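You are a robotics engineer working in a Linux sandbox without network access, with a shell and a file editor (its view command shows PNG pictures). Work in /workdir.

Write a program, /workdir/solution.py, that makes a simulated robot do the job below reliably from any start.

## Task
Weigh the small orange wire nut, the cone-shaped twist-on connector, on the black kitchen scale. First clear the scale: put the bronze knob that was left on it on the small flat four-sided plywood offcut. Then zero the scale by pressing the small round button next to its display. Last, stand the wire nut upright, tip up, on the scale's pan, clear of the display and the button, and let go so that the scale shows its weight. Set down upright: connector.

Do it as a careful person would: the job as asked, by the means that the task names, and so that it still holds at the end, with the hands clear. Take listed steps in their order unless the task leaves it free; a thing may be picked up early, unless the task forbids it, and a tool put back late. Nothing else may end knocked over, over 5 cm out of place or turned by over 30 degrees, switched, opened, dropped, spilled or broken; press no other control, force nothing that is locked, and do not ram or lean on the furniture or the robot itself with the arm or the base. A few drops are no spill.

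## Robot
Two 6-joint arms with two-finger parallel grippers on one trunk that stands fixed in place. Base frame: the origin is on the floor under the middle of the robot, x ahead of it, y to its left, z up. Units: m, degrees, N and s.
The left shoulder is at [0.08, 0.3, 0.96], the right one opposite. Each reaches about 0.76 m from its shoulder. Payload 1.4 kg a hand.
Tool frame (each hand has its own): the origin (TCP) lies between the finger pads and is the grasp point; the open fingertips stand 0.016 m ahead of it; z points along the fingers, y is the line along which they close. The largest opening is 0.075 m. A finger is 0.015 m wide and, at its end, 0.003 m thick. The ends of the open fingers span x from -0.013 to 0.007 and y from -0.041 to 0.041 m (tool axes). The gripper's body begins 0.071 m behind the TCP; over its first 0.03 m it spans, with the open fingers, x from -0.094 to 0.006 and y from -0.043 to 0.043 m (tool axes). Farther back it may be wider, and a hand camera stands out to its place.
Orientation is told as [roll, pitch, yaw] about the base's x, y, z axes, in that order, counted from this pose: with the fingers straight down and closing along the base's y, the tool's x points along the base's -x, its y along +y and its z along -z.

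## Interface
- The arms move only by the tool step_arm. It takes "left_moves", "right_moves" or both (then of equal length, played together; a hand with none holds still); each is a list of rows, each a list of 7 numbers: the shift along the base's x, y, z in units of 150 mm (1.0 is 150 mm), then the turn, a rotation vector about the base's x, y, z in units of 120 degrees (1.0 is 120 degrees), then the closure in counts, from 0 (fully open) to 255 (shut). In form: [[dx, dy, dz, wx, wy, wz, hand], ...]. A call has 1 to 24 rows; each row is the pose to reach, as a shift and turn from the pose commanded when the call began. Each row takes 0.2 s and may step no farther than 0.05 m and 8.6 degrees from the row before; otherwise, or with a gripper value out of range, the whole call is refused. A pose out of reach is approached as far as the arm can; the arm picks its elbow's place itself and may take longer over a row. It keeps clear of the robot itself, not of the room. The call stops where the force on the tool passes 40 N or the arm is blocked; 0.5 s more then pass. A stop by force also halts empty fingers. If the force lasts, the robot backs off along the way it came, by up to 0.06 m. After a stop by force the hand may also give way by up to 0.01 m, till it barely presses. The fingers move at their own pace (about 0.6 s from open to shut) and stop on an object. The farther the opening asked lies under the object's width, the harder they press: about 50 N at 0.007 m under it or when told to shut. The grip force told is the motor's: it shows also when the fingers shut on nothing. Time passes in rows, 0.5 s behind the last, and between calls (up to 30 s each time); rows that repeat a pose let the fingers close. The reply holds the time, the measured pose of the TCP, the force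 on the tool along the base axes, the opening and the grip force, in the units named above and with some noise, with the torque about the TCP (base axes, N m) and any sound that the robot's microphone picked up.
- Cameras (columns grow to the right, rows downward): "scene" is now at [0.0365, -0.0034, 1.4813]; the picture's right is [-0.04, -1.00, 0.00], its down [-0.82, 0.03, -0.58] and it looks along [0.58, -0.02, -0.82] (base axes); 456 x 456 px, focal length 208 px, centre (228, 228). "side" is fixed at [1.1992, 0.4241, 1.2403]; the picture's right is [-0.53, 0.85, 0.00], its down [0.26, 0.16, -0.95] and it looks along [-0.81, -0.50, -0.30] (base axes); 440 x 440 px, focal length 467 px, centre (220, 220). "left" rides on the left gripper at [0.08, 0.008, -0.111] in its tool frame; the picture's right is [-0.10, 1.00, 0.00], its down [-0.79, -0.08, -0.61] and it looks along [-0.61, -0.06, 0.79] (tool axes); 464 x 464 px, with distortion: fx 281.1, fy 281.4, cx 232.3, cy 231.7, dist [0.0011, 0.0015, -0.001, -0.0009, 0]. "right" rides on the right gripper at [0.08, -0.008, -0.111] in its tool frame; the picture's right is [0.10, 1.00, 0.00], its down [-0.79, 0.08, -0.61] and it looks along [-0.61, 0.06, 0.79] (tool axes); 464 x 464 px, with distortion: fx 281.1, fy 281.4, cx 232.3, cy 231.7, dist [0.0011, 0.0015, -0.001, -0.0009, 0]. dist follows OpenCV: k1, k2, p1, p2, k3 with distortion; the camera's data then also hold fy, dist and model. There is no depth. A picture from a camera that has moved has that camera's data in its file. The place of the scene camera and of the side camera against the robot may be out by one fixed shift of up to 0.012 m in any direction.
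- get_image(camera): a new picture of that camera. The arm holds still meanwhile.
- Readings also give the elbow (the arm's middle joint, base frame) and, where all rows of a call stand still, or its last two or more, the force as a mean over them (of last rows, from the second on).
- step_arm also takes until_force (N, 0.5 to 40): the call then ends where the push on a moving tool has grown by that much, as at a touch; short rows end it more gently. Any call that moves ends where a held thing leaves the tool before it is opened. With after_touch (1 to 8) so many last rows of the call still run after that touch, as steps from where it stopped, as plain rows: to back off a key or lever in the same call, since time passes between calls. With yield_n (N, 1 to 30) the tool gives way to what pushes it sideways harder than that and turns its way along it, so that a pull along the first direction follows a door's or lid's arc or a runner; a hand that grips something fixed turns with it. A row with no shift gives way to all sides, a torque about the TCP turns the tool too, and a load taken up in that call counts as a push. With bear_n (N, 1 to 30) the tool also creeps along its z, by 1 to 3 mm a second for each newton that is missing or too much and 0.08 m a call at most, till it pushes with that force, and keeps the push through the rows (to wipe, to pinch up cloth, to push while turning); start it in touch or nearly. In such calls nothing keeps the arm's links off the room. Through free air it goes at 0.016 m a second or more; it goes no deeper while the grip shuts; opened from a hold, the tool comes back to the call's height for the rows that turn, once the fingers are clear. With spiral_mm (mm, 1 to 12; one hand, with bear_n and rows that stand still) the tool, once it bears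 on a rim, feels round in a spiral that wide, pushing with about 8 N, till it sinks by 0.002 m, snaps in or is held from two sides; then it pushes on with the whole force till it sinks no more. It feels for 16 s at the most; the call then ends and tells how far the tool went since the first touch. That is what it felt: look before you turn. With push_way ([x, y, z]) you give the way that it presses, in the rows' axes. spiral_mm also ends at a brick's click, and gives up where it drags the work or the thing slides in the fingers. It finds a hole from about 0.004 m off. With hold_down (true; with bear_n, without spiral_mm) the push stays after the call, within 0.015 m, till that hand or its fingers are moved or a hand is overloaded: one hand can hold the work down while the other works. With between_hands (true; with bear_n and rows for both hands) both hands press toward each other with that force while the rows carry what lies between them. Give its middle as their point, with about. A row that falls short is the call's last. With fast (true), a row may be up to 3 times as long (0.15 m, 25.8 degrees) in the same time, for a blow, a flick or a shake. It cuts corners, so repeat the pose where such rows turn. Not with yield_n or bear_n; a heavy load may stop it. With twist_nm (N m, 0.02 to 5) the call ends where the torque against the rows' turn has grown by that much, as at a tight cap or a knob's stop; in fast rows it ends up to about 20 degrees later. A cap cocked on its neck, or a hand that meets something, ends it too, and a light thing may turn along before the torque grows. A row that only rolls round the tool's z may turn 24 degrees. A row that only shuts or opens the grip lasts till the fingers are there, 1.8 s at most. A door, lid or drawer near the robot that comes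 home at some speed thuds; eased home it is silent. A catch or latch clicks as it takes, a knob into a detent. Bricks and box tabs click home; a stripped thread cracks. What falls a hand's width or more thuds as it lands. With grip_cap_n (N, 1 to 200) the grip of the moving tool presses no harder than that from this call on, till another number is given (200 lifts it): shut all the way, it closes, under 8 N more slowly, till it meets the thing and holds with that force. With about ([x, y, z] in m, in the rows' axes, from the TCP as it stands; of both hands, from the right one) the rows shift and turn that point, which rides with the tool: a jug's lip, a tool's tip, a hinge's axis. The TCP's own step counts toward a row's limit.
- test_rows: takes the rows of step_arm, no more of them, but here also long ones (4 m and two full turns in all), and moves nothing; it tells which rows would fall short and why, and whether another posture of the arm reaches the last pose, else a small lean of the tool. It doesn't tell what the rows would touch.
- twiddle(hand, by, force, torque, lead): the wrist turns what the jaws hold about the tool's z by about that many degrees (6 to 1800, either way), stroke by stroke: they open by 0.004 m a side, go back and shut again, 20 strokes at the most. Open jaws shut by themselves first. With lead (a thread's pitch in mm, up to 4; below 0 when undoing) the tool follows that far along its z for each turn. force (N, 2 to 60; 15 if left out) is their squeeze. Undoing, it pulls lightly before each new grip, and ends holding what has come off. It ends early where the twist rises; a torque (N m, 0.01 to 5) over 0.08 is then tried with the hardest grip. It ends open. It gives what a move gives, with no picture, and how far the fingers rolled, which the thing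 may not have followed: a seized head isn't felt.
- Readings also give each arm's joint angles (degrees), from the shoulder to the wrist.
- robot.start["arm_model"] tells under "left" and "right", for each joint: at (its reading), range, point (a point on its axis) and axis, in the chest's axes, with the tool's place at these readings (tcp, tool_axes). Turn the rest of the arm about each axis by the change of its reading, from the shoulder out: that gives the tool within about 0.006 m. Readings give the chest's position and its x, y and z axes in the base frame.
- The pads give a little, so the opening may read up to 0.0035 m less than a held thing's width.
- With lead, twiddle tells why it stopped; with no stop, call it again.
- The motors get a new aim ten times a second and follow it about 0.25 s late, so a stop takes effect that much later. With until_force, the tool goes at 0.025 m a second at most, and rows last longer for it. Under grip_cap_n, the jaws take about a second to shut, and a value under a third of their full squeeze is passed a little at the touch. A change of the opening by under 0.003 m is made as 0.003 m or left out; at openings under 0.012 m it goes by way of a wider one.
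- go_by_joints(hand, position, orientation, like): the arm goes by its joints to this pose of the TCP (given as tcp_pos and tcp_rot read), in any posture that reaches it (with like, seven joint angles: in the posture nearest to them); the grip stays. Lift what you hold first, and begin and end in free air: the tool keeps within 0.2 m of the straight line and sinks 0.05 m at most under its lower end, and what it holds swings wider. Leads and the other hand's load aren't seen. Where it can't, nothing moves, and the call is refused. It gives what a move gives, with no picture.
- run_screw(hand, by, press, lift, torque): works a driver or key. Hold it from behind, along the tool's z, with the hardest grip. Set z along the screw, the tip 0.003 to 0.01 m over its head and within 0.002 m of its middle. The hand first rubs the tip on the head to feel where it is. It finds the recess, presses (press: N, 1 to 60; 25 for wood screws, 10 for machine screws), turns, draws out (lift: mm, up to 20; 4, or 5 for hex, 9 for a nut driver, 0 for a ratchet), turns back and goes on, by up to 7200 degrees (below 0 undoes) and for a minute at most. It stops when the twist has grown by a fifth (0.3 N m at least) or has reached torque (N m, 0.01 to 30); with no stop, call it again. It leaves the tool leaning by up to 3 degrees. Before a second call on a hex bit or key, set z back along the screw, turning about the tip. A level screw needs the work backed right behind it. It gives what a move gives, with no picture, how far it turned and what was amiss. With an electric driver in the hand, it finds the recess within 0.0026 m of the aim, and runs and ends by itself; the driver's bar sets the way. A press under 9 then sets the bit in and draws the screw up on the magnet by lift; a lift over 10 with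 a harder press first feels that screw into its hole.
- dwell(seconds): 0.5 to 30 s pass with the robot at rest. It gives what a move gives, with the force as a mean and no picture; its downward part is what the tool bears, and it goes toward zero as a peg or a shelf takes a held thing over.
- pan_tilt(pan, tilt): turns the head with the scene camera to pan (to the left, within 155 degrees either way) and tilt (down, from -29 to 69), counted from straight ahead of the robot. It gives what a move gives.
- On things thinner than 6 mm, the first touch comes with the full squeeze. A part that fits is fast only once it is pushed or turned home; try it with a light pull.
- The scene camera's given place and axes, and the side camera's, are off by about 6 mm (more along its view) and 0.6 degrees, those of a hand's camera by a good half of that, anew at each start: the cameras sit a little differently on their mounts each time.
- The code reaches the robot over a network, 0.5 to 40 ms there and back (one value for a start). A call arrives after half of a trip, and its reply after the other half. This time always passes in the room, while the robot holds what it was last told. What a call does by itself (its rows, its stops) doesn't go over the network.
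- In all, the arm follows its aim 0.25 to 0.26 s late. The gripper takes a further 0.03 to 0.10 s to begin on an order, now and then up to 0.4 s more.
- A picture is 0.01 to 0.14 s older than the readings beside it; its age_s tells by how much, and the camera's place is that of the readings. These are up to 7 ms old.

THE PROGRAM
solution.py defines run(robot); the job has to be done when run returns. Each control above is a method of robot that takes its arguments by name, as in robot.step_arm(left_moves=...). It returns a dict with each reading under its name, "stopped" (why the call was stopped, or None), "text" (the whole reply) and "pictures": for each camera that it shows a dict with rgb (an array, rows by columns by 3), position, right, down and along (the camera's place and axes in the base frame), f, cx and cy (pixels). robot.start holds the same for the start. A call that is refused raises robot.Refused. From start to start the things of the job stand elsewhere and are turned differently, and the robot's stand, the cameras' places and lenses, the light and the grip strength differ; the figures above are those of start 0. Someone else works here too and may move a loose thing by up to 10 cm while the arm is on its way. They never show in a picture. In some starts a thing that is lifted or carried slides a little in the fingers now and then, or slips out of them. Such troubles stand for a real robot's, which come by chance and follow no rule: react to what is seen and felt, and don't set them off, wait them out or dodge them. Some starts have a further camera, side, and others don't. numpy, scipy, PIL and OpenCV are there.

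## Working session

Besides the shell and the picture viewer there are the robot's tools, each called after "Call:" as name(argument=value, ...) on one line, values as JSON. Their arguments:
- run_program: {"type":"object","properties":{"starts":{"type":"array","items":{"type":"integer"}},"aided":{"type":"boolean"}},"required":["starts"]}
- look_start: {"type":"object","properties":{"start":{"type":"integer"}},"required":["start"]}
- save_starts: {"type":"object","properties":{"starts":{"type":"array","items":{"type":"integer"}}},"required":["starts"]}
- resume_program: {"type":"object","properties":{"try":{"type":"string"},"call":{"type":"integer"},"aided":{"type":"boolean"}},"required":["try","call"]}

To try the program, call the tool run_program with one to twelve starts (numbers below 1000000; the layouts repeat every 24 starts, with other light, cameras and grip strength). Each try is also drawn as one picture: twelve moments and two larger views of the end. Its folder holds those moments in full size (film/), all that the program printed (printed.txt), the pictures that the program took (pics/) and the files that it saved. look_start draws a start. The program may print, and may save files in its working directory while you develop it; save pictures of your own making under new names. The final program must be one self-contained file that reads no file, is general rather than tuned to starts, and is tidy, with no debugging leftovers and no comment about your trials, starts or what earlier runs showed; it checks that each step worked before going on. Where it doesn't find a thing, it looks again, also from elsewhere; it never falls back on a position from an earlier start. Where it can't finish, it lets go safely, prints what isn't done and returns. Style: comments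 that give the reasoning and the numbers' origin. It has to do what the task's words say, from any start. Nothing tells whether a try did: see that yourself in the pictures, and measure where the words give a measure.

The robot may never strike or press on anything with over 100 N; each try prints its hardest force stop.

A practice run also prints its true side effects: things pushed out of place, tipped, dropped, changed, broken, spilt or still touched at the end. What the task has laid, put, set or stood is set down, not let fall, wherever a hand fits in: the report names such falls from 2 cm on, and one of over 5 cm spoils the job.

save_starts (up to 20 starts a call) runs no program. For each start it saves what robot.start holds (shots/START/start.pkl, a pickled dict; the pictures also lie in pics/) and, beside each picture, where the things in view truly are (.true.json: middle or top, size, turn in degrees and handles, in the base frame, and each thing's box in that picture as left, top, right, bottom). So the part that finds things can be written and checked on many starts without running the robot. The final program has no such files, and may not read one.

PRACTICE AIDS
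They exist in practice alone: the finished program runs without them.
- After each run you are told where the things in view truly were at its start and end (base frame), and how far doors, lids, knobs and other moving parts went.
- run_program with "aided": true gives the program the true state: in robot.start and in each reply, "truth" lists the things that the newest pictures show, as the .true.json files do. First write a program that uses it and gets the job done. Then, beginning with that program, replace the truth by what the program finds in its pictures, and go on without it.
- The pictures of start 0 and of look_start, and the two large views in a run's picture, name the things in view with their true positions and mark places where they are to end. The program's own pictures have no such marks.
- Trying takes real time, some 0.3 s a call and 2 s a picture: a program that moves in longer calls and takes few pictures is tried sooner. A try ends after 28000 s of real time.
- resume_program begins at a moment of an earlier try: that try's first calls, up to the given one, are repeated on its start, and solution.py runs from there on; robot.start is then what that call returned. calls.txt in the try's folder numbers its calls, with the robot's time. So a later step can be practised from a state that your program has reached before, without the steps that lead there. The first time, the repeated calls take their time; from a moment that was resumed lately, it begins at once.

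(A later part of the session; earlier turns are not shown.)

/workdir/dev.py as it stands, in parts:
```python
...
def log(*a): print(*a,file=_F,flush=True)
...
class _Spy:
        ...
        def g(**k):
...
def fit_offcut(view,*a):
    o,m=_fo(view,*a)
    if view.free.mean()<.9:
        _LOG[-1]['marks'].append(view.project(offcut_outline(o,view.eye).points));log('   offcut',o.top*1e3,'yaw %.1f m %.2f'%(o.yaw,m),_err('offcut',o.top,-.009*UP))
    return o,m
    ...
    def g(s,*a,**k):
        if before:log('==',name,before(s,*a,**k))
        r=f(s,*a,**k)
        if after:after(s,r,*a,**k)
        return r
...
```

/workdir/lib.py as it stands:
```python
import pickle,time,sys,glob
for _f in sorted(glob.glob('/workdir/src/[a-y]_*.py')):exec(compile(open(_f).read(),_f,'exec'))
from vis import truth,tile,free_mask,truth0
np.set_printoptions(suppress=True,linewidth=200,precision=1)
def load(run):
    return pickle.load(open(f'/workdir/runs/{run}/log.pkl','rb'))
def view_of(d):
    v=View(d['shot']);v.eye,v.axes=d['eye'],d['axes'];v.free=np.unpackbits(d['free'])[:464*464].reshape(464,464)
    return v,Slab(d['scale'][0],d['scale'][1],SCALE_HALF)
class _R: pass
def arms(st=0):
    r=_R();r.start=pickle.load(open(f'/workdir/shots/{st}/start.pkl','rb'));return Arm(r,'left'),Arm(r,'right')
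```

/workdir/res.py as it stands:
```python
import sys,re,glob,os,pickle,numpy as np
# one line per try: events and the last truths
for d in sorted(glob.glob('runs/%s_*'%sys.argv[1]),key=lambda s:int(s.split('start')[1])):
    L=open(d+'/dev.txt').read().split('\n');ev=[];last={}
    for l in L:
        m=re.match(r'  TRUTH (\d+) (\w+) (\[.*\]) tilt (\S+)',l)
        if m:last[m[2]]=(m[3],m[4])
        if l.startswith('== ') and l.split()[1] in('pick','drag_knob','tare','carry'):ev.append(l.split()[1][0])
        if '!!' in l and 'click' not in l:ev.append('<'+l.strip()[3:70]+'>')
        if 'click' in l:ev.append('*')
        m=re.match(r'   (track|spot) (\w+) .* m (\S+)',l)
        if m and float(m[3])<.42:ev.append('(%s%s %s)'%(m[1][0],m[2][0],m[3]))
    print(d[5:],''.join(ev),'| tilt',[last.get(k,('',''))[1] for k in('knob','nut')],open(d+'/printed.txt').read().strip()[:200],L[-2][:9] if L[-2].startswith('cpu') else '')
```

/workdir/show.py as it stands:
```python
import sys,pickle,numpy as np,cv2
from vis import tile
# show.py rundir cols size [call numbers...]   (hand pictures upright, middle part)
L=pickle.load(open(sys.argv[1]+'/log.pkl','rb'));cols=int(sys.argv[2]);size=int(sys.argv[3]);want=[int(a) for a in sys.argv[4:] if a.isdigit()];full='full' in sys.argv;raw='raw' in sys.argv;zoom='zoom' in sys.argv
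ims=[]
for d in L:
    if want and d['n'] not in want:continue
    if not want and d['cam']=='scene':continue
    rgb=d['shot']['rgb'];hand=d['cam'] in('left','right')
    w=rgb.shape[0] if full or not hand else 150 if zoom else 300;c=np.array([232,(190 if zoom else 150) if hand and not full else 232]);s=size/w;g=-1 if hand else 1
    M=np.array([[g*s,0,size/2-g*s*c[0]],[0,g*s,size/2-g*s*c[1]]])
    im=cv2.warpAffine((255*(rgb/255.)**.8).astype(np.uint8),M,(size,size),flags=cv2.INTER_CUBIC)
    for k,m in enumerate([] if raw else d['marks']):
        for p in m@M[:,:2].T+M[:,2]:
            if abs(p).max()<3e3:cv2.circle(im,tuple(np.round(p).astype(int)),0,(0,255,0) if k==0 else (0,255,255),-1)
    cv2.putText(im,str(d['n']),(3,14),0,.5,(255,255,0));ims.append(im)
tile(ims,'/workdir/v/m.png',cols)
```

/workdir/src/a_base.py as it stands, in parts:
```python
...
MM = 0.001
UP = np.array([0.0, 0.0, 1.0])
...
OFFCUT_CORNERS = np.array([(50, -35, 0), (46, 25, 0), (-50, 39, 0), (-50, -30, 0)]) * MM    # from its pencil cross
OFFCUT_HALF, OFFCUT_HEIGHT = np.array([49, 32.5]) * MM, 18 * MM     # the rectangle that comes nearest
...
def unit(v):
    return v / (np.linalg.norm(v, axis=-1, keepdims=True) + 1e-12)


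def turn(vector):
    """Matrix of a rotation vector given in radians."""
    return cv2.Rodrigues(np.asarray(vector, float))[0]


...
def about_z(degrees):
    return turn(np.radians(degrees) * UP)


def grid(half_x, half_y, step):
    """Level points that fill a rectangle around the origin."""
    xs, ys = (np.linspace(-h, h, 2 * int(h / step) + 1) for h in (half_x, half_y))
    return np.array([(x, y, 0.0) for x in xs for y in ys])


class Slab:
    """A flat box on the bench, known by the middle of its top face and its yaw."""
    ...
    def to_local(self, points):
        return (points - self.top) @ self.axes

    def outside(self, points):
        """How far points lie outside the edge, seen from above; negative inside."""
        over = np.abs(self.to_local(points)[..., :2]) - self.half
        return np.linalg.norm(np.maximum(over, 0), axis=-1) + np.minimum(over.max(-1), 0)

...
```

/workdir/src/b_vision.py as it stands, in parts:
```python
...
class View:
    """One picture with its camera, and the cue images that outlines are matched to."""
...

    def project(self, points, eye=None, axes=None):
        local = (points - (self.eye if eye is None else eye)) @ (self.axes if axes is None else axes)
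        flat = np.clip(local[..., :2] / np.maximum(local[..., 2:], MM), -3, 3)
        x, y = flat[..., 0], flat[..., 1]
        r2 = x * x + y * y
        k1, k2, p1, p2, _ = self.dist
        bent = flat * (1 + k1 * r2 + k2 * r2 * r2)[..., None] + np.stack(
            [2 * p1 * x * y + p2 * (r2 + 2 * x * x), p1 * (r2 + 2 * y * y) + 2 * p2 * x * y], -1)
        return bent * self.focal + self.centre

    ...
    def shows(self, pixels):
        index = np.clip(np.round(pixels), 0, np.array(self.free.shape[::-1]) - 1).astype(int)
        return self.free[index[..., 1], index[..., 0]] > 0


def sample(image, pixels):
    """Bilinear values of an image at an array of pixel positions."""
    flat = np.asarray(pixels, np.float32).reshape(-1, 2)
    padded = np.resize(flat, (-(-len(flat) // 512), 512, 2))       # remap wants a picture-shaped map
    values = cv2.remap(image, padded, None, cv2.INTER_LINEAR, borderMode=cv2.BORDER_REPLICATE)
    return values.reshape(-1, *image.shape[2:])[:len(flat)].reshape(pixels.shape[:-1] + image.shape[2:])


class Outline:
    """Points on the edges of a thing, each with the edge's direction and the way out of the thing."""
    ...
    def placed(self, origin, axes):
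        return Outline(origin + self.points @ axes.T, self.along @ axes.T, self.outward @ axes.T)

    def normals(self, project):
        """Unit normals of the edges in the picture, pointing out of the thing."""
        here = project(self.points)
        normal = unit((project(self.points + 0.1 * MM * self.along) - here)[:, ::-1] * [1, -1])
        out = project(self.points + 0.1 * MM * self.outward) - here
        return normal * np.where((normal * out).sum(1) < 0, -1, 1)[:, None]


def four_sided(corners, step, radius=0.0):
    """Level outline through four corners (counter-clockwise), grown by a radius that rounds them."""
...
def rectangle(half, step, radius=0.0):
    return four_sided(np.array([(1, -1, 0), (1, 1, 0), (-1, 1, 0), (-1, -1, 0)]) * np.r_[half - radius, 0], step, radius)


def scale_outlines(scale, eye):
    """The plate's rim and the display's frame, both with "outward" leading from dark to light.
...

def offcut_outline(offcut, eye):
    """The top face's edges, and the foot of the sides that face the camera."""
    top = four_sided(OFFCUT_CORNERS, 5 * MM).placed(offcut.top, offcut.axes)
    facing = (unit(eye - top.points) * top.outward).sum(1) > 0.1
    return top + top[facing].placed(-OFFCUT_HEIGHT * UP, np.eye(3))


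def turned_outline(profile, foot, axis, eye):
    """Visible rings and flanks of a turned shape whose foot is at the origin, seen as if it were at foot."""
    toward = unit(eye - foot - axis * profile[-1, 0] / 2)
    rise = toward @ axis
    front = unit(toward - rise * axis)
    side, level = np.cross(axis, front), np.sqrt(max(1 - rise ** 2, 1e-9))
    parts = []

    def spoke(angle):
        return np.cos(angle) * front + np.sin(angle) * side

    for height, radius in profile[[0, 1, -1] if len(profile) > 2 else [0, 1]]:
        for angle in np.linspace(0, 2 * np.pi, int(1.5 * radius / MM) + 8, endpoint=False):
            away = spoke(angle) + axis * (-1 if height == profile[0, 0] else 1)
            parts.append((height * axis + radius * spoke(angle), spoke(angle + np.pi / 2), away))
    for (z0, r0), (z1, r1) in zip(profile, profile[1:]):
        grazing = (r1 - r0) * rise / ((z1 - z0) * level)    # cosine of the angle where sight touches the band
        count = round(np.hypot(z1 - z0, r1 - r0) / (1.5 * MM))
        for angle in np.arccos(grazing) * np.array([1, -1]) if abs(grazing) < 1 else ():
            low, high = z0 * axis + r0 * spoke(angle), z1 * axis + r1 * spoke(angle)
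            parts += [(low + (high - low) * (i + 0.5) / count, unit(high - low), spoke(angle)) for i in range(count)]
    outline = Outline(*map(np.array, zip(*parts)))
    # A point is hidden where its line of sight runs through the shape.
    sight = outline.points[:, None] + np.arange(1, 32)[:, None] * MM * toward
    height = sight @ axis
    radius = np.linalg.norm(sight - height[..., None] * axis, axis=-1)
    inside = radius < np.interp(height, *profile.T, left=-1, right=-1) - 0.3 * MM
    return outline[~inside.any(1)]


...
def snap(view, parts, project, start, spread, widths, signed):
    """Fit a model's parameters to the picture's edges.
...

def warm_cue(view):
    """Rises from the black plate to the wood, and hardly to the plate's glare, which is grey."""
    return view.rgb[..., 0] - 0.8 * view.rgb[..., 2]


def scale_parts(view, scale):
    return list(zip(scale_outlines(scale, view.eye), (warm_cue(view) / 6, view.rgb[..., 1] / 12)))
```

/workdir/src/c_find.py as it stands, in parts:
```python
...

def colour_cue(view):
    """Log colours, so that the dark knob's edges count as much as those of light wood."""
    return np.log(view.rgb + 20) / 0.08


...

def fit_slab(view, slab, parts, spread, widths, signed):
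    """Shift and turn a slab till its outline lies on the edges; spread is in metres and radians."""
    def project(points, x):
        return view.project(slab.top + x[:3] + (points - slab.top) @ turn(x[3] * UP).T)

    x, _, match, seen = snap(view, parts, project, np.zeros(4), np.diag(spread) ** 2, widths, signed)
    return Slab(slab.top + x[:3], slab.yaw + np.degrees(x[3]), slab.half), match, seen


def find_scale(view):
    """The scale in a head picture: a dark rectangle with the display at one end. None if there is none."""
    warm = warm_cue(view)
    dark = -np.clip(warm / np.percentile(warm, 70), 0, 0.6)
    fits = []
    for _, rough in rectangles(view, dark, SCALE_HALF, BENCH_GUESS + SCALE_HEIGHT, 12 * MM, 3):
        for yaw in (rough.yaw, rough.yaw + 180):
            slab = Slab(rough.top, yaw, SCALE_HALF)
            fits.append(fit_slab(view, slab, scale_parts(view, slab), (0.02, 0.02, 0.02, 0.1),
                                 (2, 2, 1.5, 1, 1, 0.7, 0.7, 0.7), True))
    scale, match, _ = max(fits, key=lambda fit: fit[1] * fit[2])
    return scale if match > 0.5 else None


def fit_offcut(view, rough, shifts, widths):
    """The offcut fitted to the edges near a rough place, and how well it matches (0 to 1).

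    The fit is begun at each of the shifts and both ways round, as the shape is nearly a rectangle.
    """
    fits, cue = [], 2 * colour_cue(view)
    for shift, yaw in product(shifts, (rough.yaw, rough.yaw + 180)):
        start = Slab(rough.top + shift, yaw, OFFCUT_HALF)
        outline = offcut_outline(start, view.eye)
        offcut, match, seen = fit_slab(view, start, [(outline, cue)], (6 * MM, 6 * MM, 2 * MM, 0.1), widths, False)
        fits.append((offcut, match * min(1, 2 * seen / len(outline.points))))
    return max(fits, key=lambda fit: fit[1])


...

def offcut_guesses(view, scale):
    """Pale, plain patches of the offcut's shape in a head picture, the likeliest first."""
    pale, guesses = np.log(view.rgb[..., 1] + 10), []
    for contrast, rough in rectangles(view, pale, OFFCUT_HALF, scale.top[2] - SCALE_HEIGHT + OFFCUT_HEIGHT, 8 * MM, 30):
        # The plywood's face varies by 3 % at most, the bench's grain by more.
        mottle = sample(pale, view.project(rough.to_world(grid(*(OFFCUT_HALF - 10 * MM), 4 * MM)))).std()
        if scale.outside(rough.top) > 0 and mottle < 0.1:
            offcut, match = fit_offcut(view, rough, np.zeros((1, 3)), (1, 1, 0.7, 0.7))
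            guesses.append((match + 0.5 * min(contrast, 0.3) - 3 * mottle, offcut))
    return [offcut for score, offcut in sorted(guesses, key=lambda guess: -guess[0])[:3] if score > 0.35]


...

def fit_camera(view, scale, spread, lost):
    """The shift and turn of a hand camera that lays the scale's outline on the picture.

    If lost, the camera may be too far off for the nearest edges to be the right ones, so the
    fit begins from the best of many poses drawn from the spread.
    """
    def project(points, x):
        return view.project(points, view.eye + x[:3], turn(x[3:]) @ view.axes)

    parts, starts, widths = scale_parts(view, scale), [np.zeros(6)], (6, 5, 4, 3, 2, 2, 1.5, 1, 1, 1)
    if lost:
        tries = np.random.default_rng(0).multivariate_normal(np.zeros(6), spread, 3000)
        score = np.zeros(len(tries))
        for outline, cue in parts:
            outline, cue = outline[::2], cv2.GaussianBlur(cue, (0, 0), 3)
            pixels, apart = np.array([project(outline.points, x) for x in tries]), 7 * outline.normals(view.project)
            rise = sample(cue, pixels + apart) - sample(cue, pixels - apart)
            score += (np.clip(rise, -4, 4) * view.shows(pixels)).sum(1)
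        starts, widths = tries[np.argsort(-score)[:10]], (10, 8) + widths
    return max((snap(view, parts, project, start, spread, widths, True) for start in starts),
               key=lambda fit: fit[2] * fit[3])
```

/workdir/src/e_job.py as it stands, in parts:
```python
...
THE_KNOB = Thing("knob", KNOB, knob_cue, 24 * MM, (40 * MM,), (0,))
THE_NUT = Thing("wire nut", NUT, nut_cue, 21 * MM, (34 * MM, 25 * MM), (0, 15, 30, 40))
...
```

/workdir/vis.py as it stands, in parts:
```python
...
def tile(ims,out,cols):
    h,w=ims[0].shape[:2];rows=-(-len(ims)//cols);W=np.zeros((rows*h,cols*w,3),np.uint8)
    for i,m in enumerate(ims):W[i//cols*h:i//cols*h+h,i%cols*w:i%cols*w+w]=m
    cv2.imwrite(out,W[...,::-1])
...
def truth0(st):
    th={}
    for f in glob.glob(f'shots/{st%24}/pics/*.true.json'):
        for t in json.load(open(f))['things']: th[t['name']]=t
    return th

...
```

```bash
cd /workdir && python res.py 013 | cut -c1-200; sed -n '/== tare/,$p' runs/013_start41/dev.txt | sed 's/  */ /g' | cut -c1-140 | awk 'NR<22'; echo ...; grep -n "click" runs/013_start41/dev.txt; sed -n '/== carry/,/== tare/p' runs/013_start38/dev.txt | sed 's/  */ /g' | cut -c1-140 | head -24
```

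```text
013_start36 p(tk 0.25)pct*pc(tn 0.41) | tilt ['1', '3'] Trying to put the knob on the offcut: the knob is no longer where it was seen. cpu 24.65
013_start38 pct*pc | tilt ['1', '0']  cpu 15.32
013_start41 dpc(tk 0.39)(tk 0.40)ttttt*p(tn 0.09)pppc | tilt ['3', '1'] Trying to zero the scale: the button did not click.
Trying to zero the scale: the button did not click.
Trying to zero the scale: the button did not click.
Trying to zero the scale: the button did not cpu 56.61
013_start45 d(tk 0.19)pct*pc | tilt ['0', '2'] Trying to put the knob on the offcut: the knob is no longer where it was seen. cpu 29.96
013_start46 pct*pc | tilt ['0', '2']  cpu 18.06
013_start47 pct*pc | tilt ['0', '1']  cpu 17.75
== tare 
look 62 r tcp [ 550.4 -33.6 1026.6] corr [20.8 -1.6 0.9] [0.9 0.7 1.5] m 0.56 n 164 gap 34.3
look 65 r tcp [604.2 -6.1 946.8] corr [22. 1.3 0.4] [0.8 0.8 1.7] m 0.45 n 147 gap 0.0
look 67 r tcp [604.1 -5.9 946.6] corr [21.9 1.5 0.2] [0.8 0.8 1.8] m 0.47 n 147 gap 0.0
reach 68 r [617.4 -3.4 931.2] err [ 0 -1 1] elbow 47 Fz -0.2 gap 0.0
look 69 r tcp [615. -3.7 930.7] corr [20. 2.3 -1. ] [0.9 0.7 1.8] m 0.49 n 122 gap 0.0
reach 72 r [617.4 -3.4 931.2] err [ 0 -1 -2] [1 3 6] [1 0 2] elbow 44 Fz 0.7 gap 0.0
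look 75 r tcp [606.3 -10.7 943.8] corr [19.3 1.1 -1.8] [0.8 0.7 1.7] m 0.48 n 146 gap 0.0
reach 76 r [617.4 -3.4 931.2] err [ 0 -1 0] elbow 43 Fz -2.1 gap 0.0
look 77 r tcp [617.1 -5.1 932.2] corr [19.1 0.3 -1.1] [0.8 0.6 1.6] m 0.55 n 123 gap 0.0
reach 80 r [617.4 -3.4 931.2] err [ 0 1 -3] [ 1 -1 2] [-1 0 -3] elbow 43 Fz 0.2 gap 0.0
look 83 r tcp [607.3 -9.5 945.7] corr [19. -0. -1.5] [0.8 0.7 1.5] m 0.50 n 147 gap 0.0
reach 84 r [617.4 -3.4 931.2] err [1 1 0] elbow 43 Fz -1.7 gap 0.0
look 85 r tcp [618.9 -3.2 932.3] corr [19.4 -0.8 -0.6] [0.8 0.6 1.5] m 0.55 n 122 gap 0.0
reach 86 r [617.4 -3.4 931.2] err [ 0 0 -1] elbow 42 Fz 0.8 gap 0.0
== tare 
look 91 r tcp [ 550. -34.3 1025. ] corr [19.8 -1.3 0.3] [0.9 0.6 1.4] m 0.58 n 158 gap 0.0
look 94 r tcp [604.5 -7.6 946.7] corr [21. 1.4 0. ] [0.8 0.7 1.6] m 0.44 n 146 gap 0.0
look 96 r tcp [603.7 -7.3 946.1] corr [20.2 1.7 -0.6] [0.9 0.7 1.6] m 0.46 n 146 gap 0.0
reach 97 r [617.4 -3.4 931.2] err [-1 -1 0] elbow 44 Fz -1.8 gap 0.0
look 98 r tcp [614.7 -3.6 930.9] corr [19.1 2.2 -1. ] [0.9 0.6 1.7] m 0.54 n 121 gap 0.0
...
139:  !! call 192 step_arm None ['heard: click']
== carry 
 TRUTH 23 knob [650. -41. 913.] tilt 1 yaw -155.0
 TRUTH 24 knob [652. -40. 926.] tilt 0 yaw -155.0
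reach 24 r [661.6 -54.4 933.6] err [ -3 -1 -10] [ 0 -2 3] elbow 47 Fz -2.4 gap 16.6
look 25 r tcp [660.9 -54.3 935.8] corr [ 6.8 -21.3 -33.5] [-5.4 5.1 0.2] m 0.57 n 85 gap 16.6
 track knob [664.6 -52. 907. ] m 0.59 ERR [ 3.9 1.4 -0.6]
 TRUTH 26 knob [ 581. -296. 927.] tilt 0 yaw -179.0
 TRUTH 27 knob [ 566. -341. 927.] tilt 1 yaw 176.0
reach 27 r [ 556.4 -355.4 935.9] err [-2 -1 0] elbow 104 Fz 0.7 gap 16.6
look 28 r tcp [ 554.8 -356.7 936.3] corr [-10.4 -9. -28.9] [-2.1 7.1 0.2] m 0.24 n 9 gap 16.6
 track knob [ 558.2 -356.2 907.7] m 0.61 ERR [-10.5 -3.9 -0.8]
 offcut [ 576.8 -356.5 895.3] yaw 199.3 m 0.51 ERR [3. 5.2 2.2]
 TRUTH 29 knob [ 581. -343. 915.] tilt 1 yaw 176.0
 TRUTH 30 knob [ 586. -342. 921.] tilt 1 yaw 176.0
reach 30 r [ 573.3 -356.1 927.8] err [-4 0 -5] [2 0 1] elbow 100 Fz 2.3 gap 16.6
 TRUTH 31 knob [ 584. -342. 912.] tilt 1 yaw 176.0
reach 32 r [ 573.3 -356.1 920.8] err [-1 1 -1] [ 0 -1 0] elbow 102 Fz 0.9 gap 16.6
== release 
look 36 r tcp [ 452.5 -339.9 1026.5] corr [ -8.4 -2.3 -20.7] [-1.4 6.9 0.8] m 0.65 n 59 gap 34.4
 spot knob [ 582.1 -348.4 893.6] m 0.57 ERR [-5.9 4.4 1. ]
== tare 
== carry 
 TRUTH 73 nut [711. 249. 919.] tilt 0 yaw 108.0
reach 73 l [722.6 239.4 931.7] err [ 1 0 -1] elbow 53 Fz -0.3 gap 9.7
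```

```bash
cd /workdir && python show.py runs/013_start38 3 400 10 28 36 && cp v/m.png v/a.png && python show.py runs/013_start41 3 400 62 69 77 && python -c "
import cv2,numpy as np
cv2.imwrite('v/m.png',np.r_[cv2.imread('v/a.png'),cv2.imread('v/m.png')])"; head -12 runs/013_start38/dev.txt | tail -8 | sed 's/  */ /g' | cut -c1-140; head -14 runs/013_start41/dev.txt | tail -9 | sed 's/  */ /g' | cut -c1-140
```

```text
== clear_scale 
== survey [658.4 -63.2 893.1] -1.1
look 8 r tcp [ 544.4 -131. 996. ] corr [ 3.8 -21.6 -21.7] [-4.8 5.1 0.6] m 0.70 n 155 gap 75.0
look 10 r tcp [ 444.2 -339.3 1019.1] corr [ -8.2 -4.9 -19.5] [-1.7 6.7 0.8] m 0.62 n 59 gap 75.0
 offcut [ 565. -356.3 895.8] yaw 199.5 m 0.78 ERR [-8.8 5.2 2.7]
look 12 r tcp [ 543.7 -113.8 1014. ] corr [ 6.2 -22.3 -24.3] [-5.3 5. 0.4] m 0.74 n 166 gap 75.0
 spot knob [663.8 -51.6 894. ] m 0.60 ERR [-0.9 -0.2 1.4]
== plan right (array([-4.1, -1.7, 28. ]), 'pitch 48 beta 0', 0.04)
== survey [708.4 53.9 899.6] -0.1
look 8 r tcp [ 567.2 -34.4 1023.8] corr [18.6 -2.1 0. ] [1. 0.4 1.2] m 0.58 n 166 gap 75.1
look 10 r tcp [ 519.2 -166.2 1026.4] corr [17.7 1.5 0. ] [1. 0.3 1.6] m 0.50 n 151 gap 75.1
 offcut [ 652.6 -134.2 895.8] yaw 121.8 m 0.74 ERR [14.7 0.7 -3.8]
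look 12 r tcp [ 549.3 -34.5 1023.8] corr [19.6 -1.6 1.3] [0.9 0.6 1.5] m 0.54 n 166 gap 75.1
 spot knob [781.6 25.7 898.6] m 0.45 ERR [ 8.2 -1. -0.5]
== plan right None
== drag_knob 
look 16 l tcp [ 571. 119. 1021.2] corr [ 3.7 11.7 -2.7] [ 1.5 1.8 -1.1] m 0.73 n 166 gap 75.1
```

View /workdir/v/m.png

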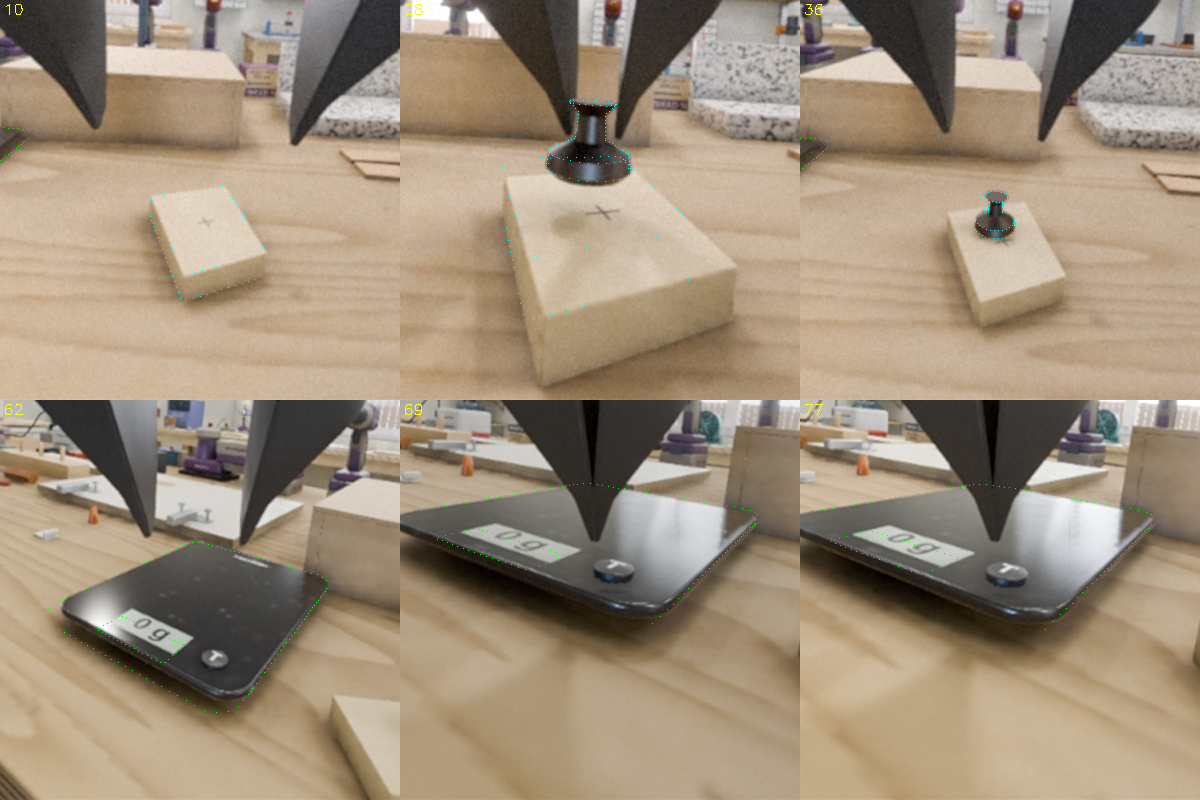

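```bash
cd /workdir && cat > t26.py <<'E'
from lib import *
ims=[]
for run,n in(('013_start41',62),('013_start41',69),('012_start13',12),('012_start19',12)):
    d=[x for x in load(run) if x['n']==n][0];v,sc=view_of(d);R,G,B=cv2.split(v.rgb)
    for c in (None,warm_cue(v)/6,np.log((R+15)/(B+15))/.04,np.log(np.maximum(R-.8*B,0)+8)/.12):
        im=d['shot']['rgb'] if c is None else cv2.cvtColor(np.clip(c*12-np.percentile(c[:250]*12,3),0,255).astype(np.uint8),cv2.COLOR_GRAY2RGB)
        ims.append(np.ascontiguousarray(im[:220,82:382][::-1,::-1]))
tile(ims,'v/m.png',4)
E
python t26.py
```

```text
(no output)
```

View /workdir/v/m.png

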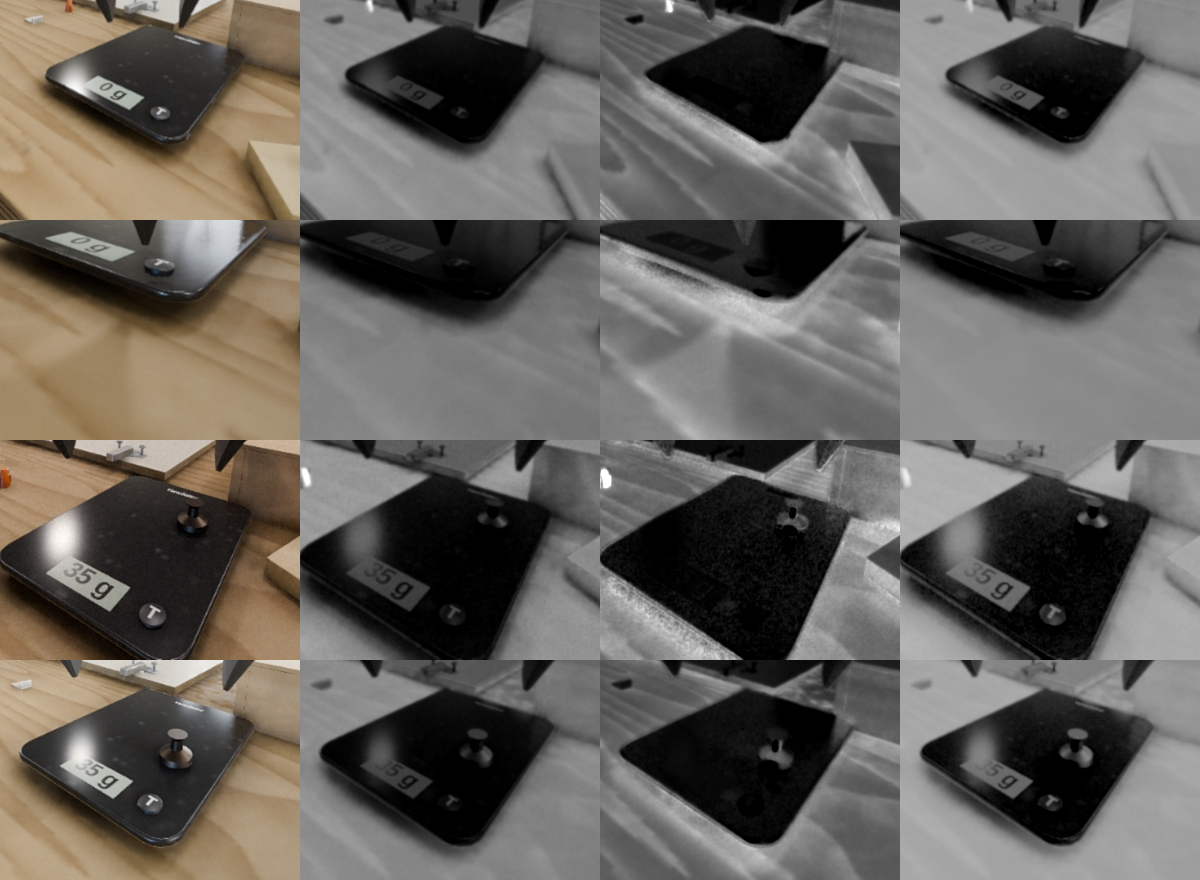

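```bash
cd /workdir && python mkspots.py >/dev/null; cat > t27.py <<'E'
import lib
from lib import *
O=pickle.load(open('spots.pkl','rb'))
def ratio(v,c):return np.log((v.rgb[...,0]+c)/(v.rgb[...,2]+c))
C={'warm':lambda v:warm_cue(v)/6,'r15':lambda v:ratio(v,15)/.04,'r30':lambda v:ratio(v,30)/.03,'r15s':lambda v:ratio(v,15)/.025,'mix':lambda v:ratio(v,15)/.05+warm_cue(v)/12}
spread=np.diag([.012]*3+[.035]*3)**2
for cn in sys.argv[1:]:
  lib.scale_parts=lambda view,scale:list(zip(scale_outlines(scale,view.eye),(C[cn](view),view.rgb[...,1]/12)))
  rng=np.random.default_rng(1);R=[]
  for o in O[::2]:
    if o['run']<'011':continue
    v,sc=view_of(o['d']);thing=THE_KNOB if o['name']=='knob' else THE_NUT
    if sc.outside(o['true'])>0:continue
    e0,a0=v.eye,v.axes;rel=(o['found']-e0)@a0;P=[];M=[]
    for k in range(2):
        x=rng.multivariate_normal(np.zeros(6),spread);v.eye,v.axes=e0+x[:3],turn(x[3:])@a0
        x,_,m,n=fit_camera(v,sc,spread,True);v.eye,v.axes=v.eye+x[:3],turn(x[3:])@v.axes
        ray=v.axes@rel;P.append(v.eye+ray*(o['true'][2]-v.eye[2])/ray[2]-o['true']);M.append(m)
        if k==0:tcp=v.eye+v.axes[:,2]*.13
        else:d=np.linalg.norm(v.eye+v.axes[:,2]*.13-tcp)
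    R.append((np.linalg.norm(P,axis=1).max()*1e3,d*1e3,min(M),*np.mean(P,0)[:2]*1e3,o['run'][4:]+'/%d'%o['d']['n']))
  a=np.array([r[:5] for r in R]);print(cn,len(a),'err',np.sort(a[:,0])[-6:],'med %.1f'%np.median(a[:,0]),'bias',np.median(a[:,3:],0),'spread',np.sort(a[:,1])[-5:],'match',np.sort(a[:,2])[:4]*100,'%.2f'%np.median(a[:,2]),[r[5] for r in sorted(R)[-3:]],flush=True)
E
export OMP_NUM_THREADS=1; (python t27.py warm r15 mix & python t27.py r30 r15s; wait)
```

```text
warm 30 err [ 3.4  3.7  4.   7.8 10.7 14.6] med 2.7 bias [ 2.1 -0.3] spread [1.2 1.2 1.3 1.5 6. ] match [55.1 65.9 66.3 67.6] 0.75 ['start16/77', 'start19/20', 'start18/12']
r30 30 err [ 5.   5.2  5.5  5.7  8.8 13.6] med 3.4 bias [ 2.8 -0.2] spread [2.1 2.3 2.6 2.8 3.2] match [63.1 67.  67.1 67.3] 0.71 ['start13/18', 'start19/20', 'start18/12']
r15 30 err [ 5.3  5.4  5.9  6.5  8.4 13.4] med 3.6 bias [ 2.9 -0.2] spread [2.5 2.6 2.9 3.2 4. ] match [59.6 63.8 63.9 64. ] 0.69 ['start13/18', 'start19/20', 'start18/12']
r15s 30 err [ 5.3  5.5  5.9  6.4  8.4 13.4] med 3.6 bias [ 2.9 -0.2] spread [2.4 2.5 2.8 3.1 4.1] match [62.8 65.8 65.8 67.5] 0.71 ['start13/18', 'start19/20', 'start18/12']
mix 30 err [ 4.3  4.4  4.6  4.8  9.8 14.1] med 3.0 bias [ 2.4 -0.3] spread [1.8 1.9 2.2 2.4 2.6] match [67.4 69.1 69.9 72.3] 0.74 ['start20/84', 'start19/20', 'start18/12']
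```

```bash
cd /workdir && cat > t28.py <<'E'
import lib
from lib import *
def ratio(v,c):return np.log((v.rgb[...,0]+c)/(v.rgb[...,2]+c))
C={'warm':lambda v:warm_cue(v)/6,'r30':lambda v:ratio(v,30)/.03,'mix':lambda v:ratio(v,15)/.05+warm_cue(v)/12,'mix2':lambda v:ratio(v,15)/.035+warm_cue(v)/16}
L={d['n']:d for d in load('013_start41')}
for cn in sys.argv[1:]:
  lib.scale_parts=lambda view,scale:list(zip(scale_outlines(scale,view.eye),(C[cn](view),view.rgb[...,1]/12)))
  for n in(8,10,12,62,65,69):
    v,sc=view_of(L[n]);e0,a0=v.eye,v.axes;rng=np.random.default_rng(1);out=[]
    for k in range(4):
        spread=np.diag([.012]*3+[.035]*3)**2
        x=rng.multivariate_normal(np.zeros(6),spread)*(k>0);v.eye,v.axes=e0+x[:3],turn(x[3:])@a0
        x,_,m,s=fit_camera(v,sc,spread,k>0);v.eye,v.axes=v.eye+x[:3],turn(x[3:])@v.axes
        out.append('%s %.2f'%(np.round((v.eye+v.axes[:,2]*.13-e0-a0[:,2]*.13)*1e3).astype(int),m))
    print(cn,n,*out,flush=True)
E
export OMP_NUM_THREADS=1; (python t28.py warm r30 > /tmp/a & python t28.py mix mix2 >/tmp/b; wait; cat /tmp/a /tmp/b)
```

```text
warm 8 [ 1 -1  1] 0.57 [ 0 -1  2] 0.58 [1 0 1] 0.57 [-17   1   4] 0.65
warm 10 [11 18 -4] 0.54 [-8 14  4] 0.57 [-8 17 -1] 0.58 [-12  18   4] 0.60
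warm 12 [ 1 -1  0] 0.54 [-18   0   3] 0.70 [-17   1   2] 0.69 [-18   1   3] 0.70
warm 62 [ 0 -1  0] 0.57 [-18   0   3] 0.71 [-18   1   2] 0.71 [-19   1   3] 0.71
warm 65 [ 1  0 -1] 0.45 [-20   0   1] 0.65 [-19   0   1] 0.66 [-20   0   1] 0.65
warm 69 [-17  -1   2] 0.72 [-18  -1   3] 0.63 [-17  -1   2] 0.72 [-18  -1   3] 0.63
r30 8 [-14  -1   1] 0.59 [-19  -3   8] 0.67 [-19  -2   7] 0.67 [-20  -2   9] 0.67
r30 10 [-20  -9   6] 0.74 [-19 -12   9] 0.75 [-19  -9   5] 0.74 [-22  -9   8] 0.74
r30 12 [-19  -2   4] 0.74 [-19  -3   6] 0.74 [-19  -2   4] 0.74 [-20  -2   6] 0.73
r30 62 [-21  -2   6] 0.74 [-21  -3   7] 0.74 [-21  -2   5] 0.74 [-22  -2   7] 0.74
r30 65 [-6 -2  1] 0.57 [-23  -2   3] 0.67 [-21  -1   1] 0.69 [-24  -2   3] 0.67
r30 69 [-17  -2   2] 0.77 [-21  -3   4] 0.65 [-17  -2   2] 0.77 [-21  -3   4] 0.65
mix 8 [-5 -2  1] 0.48 [-18  -1   7] 0.70 [-18  -1   6] 0.70 [-19  -1   7] 0.70
mix 10 [-17  -7   5] 0.78 [-17  -9   8] 0.79 [-17  -6   4] 0.78 [-20  -7   7] 0.79
mix 12 [-18  -1   3] 0.77 [-18  -2   5] 0.77 [-18  -1   3] 0.77 [-19  -1   5] 0.76
mix 62 [-20  -1   5] 0.78 [-20  -2   6] 0.77 [-20  -1   4] 0.77 [-21  -1   6] 0.77
mix 65 [-6 -1  1] 0.57 [-22  -2   2] 0.69 [-21  -1   1] 0.71 [-22  -1   2] 0.69
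mix 69 [-17  -1   2] 0.81 [-20  -2   3] 0.67 [-17  -1   2] 0.81 [-21  -2   3] 0.66
mix2 8 [-16  -1   3] 0.69 [-19  -2   8] 0.70 [-18  -2   7] 0.70 [-19  -1   8] 0.70
mix2 10 [-18  -8   5] 0.78 [-18 -10   9] 0.78 [-18  -7   5] 0.77 [-21  -8   8] 0.78
mix2 12 [-18  -2   4] 0.77 [-19  -2   5] 0.77 [-18  -2   4] 0.77 [-19  -2   5] 0.76
mix2 62 [-20  -2   5] 0.77 [-20  -2   6] 0.77 [-20  -2   5] 0.77 [-21  -1   7] 0.77
mix2 65 [-7 -1  0] 0.52 [-23  -2   3] 0.69 [-21  -1   1] 0.71 [-23  -2   3] 0.69
mix2 69 [-17  -2   2] 0.81 [-21  -3   3] 0.67 [-17  -2   2] 0.81 [-21  -2   3] 0.67
```

```bash
cd /workdir && python - <<'E'
def sub(f,a,b):
    s=open(f).read();assert s.count(a)==1,(f,a,s.count(a));open(f,'w').write(s.replace(a,b))
sub('src/b_vision.py','''def scale_parts(view, scale):
    return list(zip(scale_outlines(scale, view.eye), (warm_cue(view) / 6, view.rgb[..., 1] / 12)))''','''def scale_parts(view, scale):
    """The outlines with their cues. Red over blue is blind to the shadow under the plate's rim."""
    red, green, blue = cv2.split(view.rgb)
    rim_cue = np.log((red + 15) / (blue + 15)) / 0.035 + warm_cue(view) / 16
    return list(zip(scale_outlines(scale, view.eye), (rim_cue, green / 12)))''')
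E
cat > t29.py <<'E'
from lib import *
L={d['n']:d for d in load('013_start38')};v,sc=view_of(L[28]);g=Slab([.565,-.3563,.8958],199.5,OFFCUT_HALF);cue=2*colour_cue(v);R=[]
for s in grid(12*MM,12*MM,12*MM):
  for z in(-8,-4,0,4):
    st=Slab(g.top+s+z*MM*UP,g.yaw,OFFCUT_HALF);o,m,n=fit_slab(v,st,[(offcut_outline(st,v.eye),cue)],(6*MM,6*MM,4*MM,.1),(6,4,3,2,1.5,1,1,1),False);R.append((round(m,2),z,tuple(np.round((o.top-g.top)*1e3,1).tolist()),round(o.yaw,1)))
for r in sorted(R)[::-1][:12]:print(r)
print(v.eye)
H=pickle.load(open('heads.pkl','rb'));E=[]
for st,shot,top,yaw,src in H:
    s=find_scale(View(shot));t=truth0(st)['kitchen scale']['centre'];E.append(np.r_[(s.top-t-[0,0,.009])*1e3,s.yaw,(top-t-[0,0,.009])*1e3,yaw])
E=np.array(E);print(E.mean(0),E.std(0),np.abs(E).max(0))
E
python t29.py
```

```text
(np.float64(0.58), -8, (-17.1, -9.8, -4.1), 199.2)
(np.float64(0.51), 0, (11.8, -0.2, -0.6), 199.3)
(np.float64(0.51), -8, (1.4, -11.3, -8.0), 199.6)
(np.float64(0.5), -4, (11.7, -0.3, -0.7), 199.3)
(np.float64(0.5), -4, (1.4, -11.3, -7.9), 199.8)
(np.float64(0.48), 4, (11.2, -0.1, -0.2), 199.5)
(np.float64(0.48), 0, (4.1, -2.6, -1.3), 199.4)
(np.float64(0.44), 0, (-12.5, -3.5, 0.5), 198.4)
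(np.float64(0.42), 4, (-12.0, -2.8, 1.1), 198.9)
(np.float64(0.41), -8, (8.1, -9.2, -7.4), 199.3)
(np.float64(0.38), -4, (-5.3, -5.3, -2.2), 198.3)
(np.float64(0.38), -8, (7.0, -2.5, -3.5), 199.3)
[ 0.4 -0.4  1. ]
[ 27.4   0.6 -25.4  -0.5   6.4   0.3  -1.9  -0.2] [ 9.1 10.8  8.8  0.5  8.2  9.9  8.1  0.3] [52.  25.6 46.8  1.8 29.2 23.6 22.6  1.1]
```

```bash
cd /workdir && python - <<'E'
def sub(f,a,b):
    s=open(f).read();assert s.count(a)==1,(f,a,s.count(a));open(f,'w').write(s.replace(a,b))
def between(f,a,b,new):
    s=open(f).read();i=s.index(a);j=s.index(b,i) if b else len(s);open(f,'w').write(s[:i]+new+s[j:])
f='src/b_vision.py'
between(f,'def warm_cue',None,'''def shifted(points, pivot, x):
    """Where points seem to be, if the camera is shifted by x[:3] and turned by x[3:] about the pivot."""
    return pivot + (points - pivot - x[:3]) @ turn(x[3:])


def fit_pose(view, parts, pivot, spread, widths, start=np.zeros(6), signed=True):
    return snap(view, parts, lambda points, x: view.project(shifted(points, pivot, x)), start, spread, widths, signed)


def search_pose(view, parts, pivot, spread):
    """For when the nearest edges may be the wrong ones: the best fit from many poses drawn from the spread."""
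    tries = np.random.default_rng(0).multivariate_normal(np.zeros(6), spread, 3000)
    score = np.zeros(len(tries))
    for outline, cue in parts:
        outline, cue = outline[::2], cv2.GaussianBlur(cue, (0, 0), 3)
        pixels = view.project(np.array([shifted(outline.points, pivot, x) for x in tries]))
        apart = 7 * outline.normals(view.project)
        rise = sample(cue, pixels + apart) - sample(cue, pixels - apart)
        score += (np.clip(rise, -4, 4) * view.shows(pixels)).sum(1)
    fits = [fit_pose(view, parts, pivot, spread, (10, 8, 6, 5, 4, 3, 2, 2, 1.5), start)
            for start in tries[np.argsort(-score)[:10]]]
    return max(fits, key=lambda fit: fit[2] * fit[3])[0]


''')
sub(f,'''    def project(self, points, eye=None, axes=None):
        local = (points - (self.eye if eye is None else eye)) @ (self.axes if axes is None else axes)
''','''    def project(self, points):
        local = (points - self.eye) @ self.axes
''')
f='src/c_find.py'
sub(f,'''def colour_cue(view):''','''def warm_cue(view):
    """Rises from the black plate to the wood, and hardly to the plate's glare, which is grey."""
    return (view.rgb[..., 0] - 0.8 * view.rgb[..., 2]) / 6


def wood_cue(view):
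    """Places edges less exactly, but red over blue isn't misled by the shadow under the plate's rim."""
    return np.log((view.rgb[..., 0] + 15) / (view.rgb[..., 2] + 15)) / 0.035 + 0.4 * warm_cue(view)


def pale_cue(view):
    """The offcut's face is paler than its sides and than the bench, most of all in blue."""
    return np.log(view.rgb[..., 2] + 10) / 0.03


def colour_cue(view):''')
between(f,'def fit_slab','def find_scale','''def fit_slab(view, slab, parts, spread, widths, **options):
    """The slab shifted and turned till its outline lies on the edges, the match and the points seen."""
    x, _, match, seen = fit_pose(view, parts, slab.top, spread, widths, **options)
    return Slab(shifted(slab.top, slab.top, x), slab.yaw - np.degrees(x[5]), slab.half), match, seen


def slab_spread(level, height, tilt, yaw):
    return np.diag([level, level, height, *np.radians([tilt, tilt, yaw])]) ** 2


def scale_parts(view, scale, rim_cue):
    return list(zip(scale_outlines(scale, view.eye), (rim_cue(view), view.rgb[..., 1] / 12)))


''')
sub(f,'scale_parts(view, slab), (0.02, 0.02, 0.02, 0.1),\n                                 (2, 2, 1.5, 1, 1, 0.7, 0.7, 0.7), True))','scale_parts(view, slab, warm_cue), slab_spread(0.02, 0.02, 0.1, 6),\n                                 (2, 2, 1.5, 1, 1, 0.7, 0.7, 0.7)))')
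between(f,'def fit_offcut','def offcut_guesses','''def fit_offcut(view, rough, spread, widths, search):
    """The offcut fitted to the edges near a rough place, and how well it matches (0 to 1).

    It is tried both ways round, as it is nearly a rectangle.
    """
    fits = []
    for yaw in (rough.yaw, rough.yaw + 180):
        slab, start = Slab(rough.top, yaw, OFFCUT_HALF), np.zeros(6)
        face, outline = offcut_outlines(slab, view.eye)
        if search:
            start = search_pose(view, [(face, pale_cue(view))], slab.top, spread)
        slab, match, seen = fit_slab(view, slab, [(outline, 2 * colour_cue(view))], spread, widths, start=start, signed=False)
        fits.append((slab, match * min(1, 2 * seen / len(outline.points))))
    return max(fits, key=lambda fit: fit[1])


def track_offcut(view, rough):
    """The same for a hand picture. Away from the scale, the hand's pose may be off by 2 cm and 3 degrees."""
    return fit_offcut(view, rough, slab_spread(10 * MM, 6 * MM, 1.5, 4), (3, 2, 1.5, 1, 1, 1), True)


''')
sub(f,'fit_offcut(view, rough, np.zeros((1, 3)), (1, 1, 0.7, 0.7))','fit_offcut(view, rough, slab_spread(6 * MM, 2 * MM, 0.1, 6), (1, 1, 0.7, 0.7), False)')
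between(f,'def fit_camera',None,'''def fit_camera(view, scale, spread, lost):
    """The shift and turn of a hand camera that lays the scale's outline on the picture, as snap gives them."""
    parts = scale_parts(view, scale, wood_cue)
    if lost:
        rough = search_pose(view, parts, view.eye, spread)
    else:
        rough = fit_pose(view, parts, view.eye, spread, (6, 5, 4, 3, 2, 2))[0]
    return fit_pose(view, scale_parts(view, scale, warm_cue), view.eye, spread, (1.5, 1.5, 1, 1, 1), rough)


''')
between('src/b_vision.py','def offcut_outline','def turned_outline','''def offcut_outlines(offcut, eye):
    """The top face's edges, leading in to the pale face; and these with the foot of the sides in view."""
    top = four_sided(OFFCUT_CORNERS, 5 * MM).placed(offcut.top, offcut.axes)
    facing = (unit(eye - top.points) * top.outward).sum(1) > 0.1
    return Outline(top.points, top.along, -top.outward), top + top[facing].placed(-OFFCUT_HEIGHT * UP, np.eye(3))


''')
sub('dev.py','offcut_outline(o,view.eye).points','offcut_outlines(o,view.eye)[1].points')
E
cat > t23.py <<'E'
from lib import *
runs=[f.split('/')[1] for f in sorted(glob.glob('runs/*/log.pkl')) if f>'runs/011'][int(sys.argv[1])::2]
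for run in runs:
    st=int(run.split('start')[1]);t=truth0(st);A=load(run);v=View([x for x in A if x['cam']=='scene'][0]['shot']);g=offcut_guesses(v,find_scale(v))[0]
    L=[x for x in A if x['cam']=='right'][1:];out=[]
    if not L:continue
    for i,d in enumerate(L):
        v,sc=view_of(d);kn=[f for f in d['fits'] if f[0]=='track']
        if i and not(kn and np.linalg.norm((kn[0][2]-g.top)[:2])<.03):continue
        t0=time.time();o,m=track_offcut(v,g);e=sc.to_local(o.top)-(np.array(t['plywood offcut']['centre'])-t['kitchen scale']['centre']+about_z(t['plywood offcut']['yaw'])@[0,-.002,0])
        if i:
            k=[x for x in d['truth'] if 'knob' in x['name']][0];e-=sc.to_local(kn[0][2]+.0135*UP)-(np.array(k['centre'])-t['kitchen scale']['centre']-[0,0,.009])
        else:g=o
        out.append('%d: %.2f %s %.0f'%(d['n'],m,np.round(e*1e3).astype(int),(o.yaw-t['plywood offcut']['yaw']+180)%360-180))
    print(run,*out,flush=True)
E
export OMP_NUM_THREADS=1; (python t23.py 0 >/tmp/a & python t23.py 1 > /tmp/b; wait; cat /tmp/a /tmp/b)
```

```text
011_start2 10: 0.85 [-2  5  0] 0 26: 0.79 [-3  1  0] -0
011_start5 10: 0.85 [-1 -1 -1] -1 54: 0.74 [ 3 -4  5] -0
011_start7 10: 0.83 [-1 -4  0] -1 28: 0.73 [-3 -2  0] 1
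012_start10 10: 0.82 [-1 -3  2] 0 31: 0.88 [-6 -2 -1] 2
012_start12 10: 0.79 [-3 -7  1] -0
012_start16 10: 0.87 [ 0 -3  0] -1 25: 0.73 [-3 -1  1] -1
012_start18 10: 0.87 [ 0 -2 -1] 0 33: 0.80 [-2  0  1] 1
012_start20 10: 0.81 [-7 -7  3] -1 32: 0.73 [-4 -1 -1] -0
013_start36 10: 0.78 [-4 -6  2] 0 40: 0.83 [-5 -1  0] 0
013_start41 10: 0.82 [14  0 -5] -0 52: 0.74 [2 0 0] 0
013_start46 10: 0.86 [-4 -4  2] -0 27: 0.76 [-6  0  1] -0
011_start3 10: 0.83 [-4 -7  2] -1 25: 0.61 [-5 -2  1] -1
011_start6 10: 0.80 [-1 -5  1] -1 29: 0.72 [-3  0  0] -0
011_start8 10: 0.84 [-1 -2 -1] 0 38: 0.65 [-5  0 -1] 0
012_start11 10: 0.85 [ 2 -3 -1] 0 47: 0.67 [-4  0  1] -2
012_start13 10: 0.81 [-2 -4  2] -1 52: 0.76 [-2 -1  0] -0
012_start15 10: 0.84 [-1 -3  0] -0 25: 0.56 [-20 -13   5] 0
012_start17 10: 0.75 [-4 -3  1] -0
012_start19 10: 0.85 [-3 -3  0] 0 56: 0.79 [-3 -1  1] 1
012_start9 10: 0.89 [-1 -2 -1] -0 26: 0.63 [-24  -3  10] -177
013_start38 10: 0.82 [-7  3  2] -0 28: 0.69 [-3  1  0] -0
013_start45 10: 0.83 [0 4 1] 0 49: 0.69 [-3 -1 -1] 1
013_start47 10: 0.88 [-7 -3  2] 0 31: 0.76 [-6 -1  0] -0
```

```bash
cd /workdir && cat > t30.py <<'E'
from lib import *
ims=[]
for run,n in(('012_start15',25),('012_start9',26),('011_start3',25)):
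    A=load(run);v=View([x for x in A if x['cam']=='scene'][0]['shot']);g=offcut_guesses(v,find_scale(v))[0];L={d['n']:d for d in A}
    g=track_offcut(view_of(L[10])[0],g)[0];v,sc=view_of(L[n]);o,m=track_offcut(v,g)
    for im in(L[n]['shot']['rgb'].copy(),cv2.cvtColor(np.clip((pale_cue(v)-pale_cue(v)[:200].mean())*5+128,0,255).astype(np.uint8),cv2.COLOR_GRAY2RGB)):
        for s,c in((g,(255,0,0)),(o,(0,255,0))):
            for p in v.project(offcut_outlines(s,v.eye)[1].points):cv2.circle(im,tuple(np.round(p).astype(int)),1,c,-1)
        ims.append(np.ascontiguousarray(im[:260,32:432][::-1,::-1]))
tile(ims[::2]+ims[1::2],'v/m.png',3)
E
python t30.py
```

```text
(no output)
```

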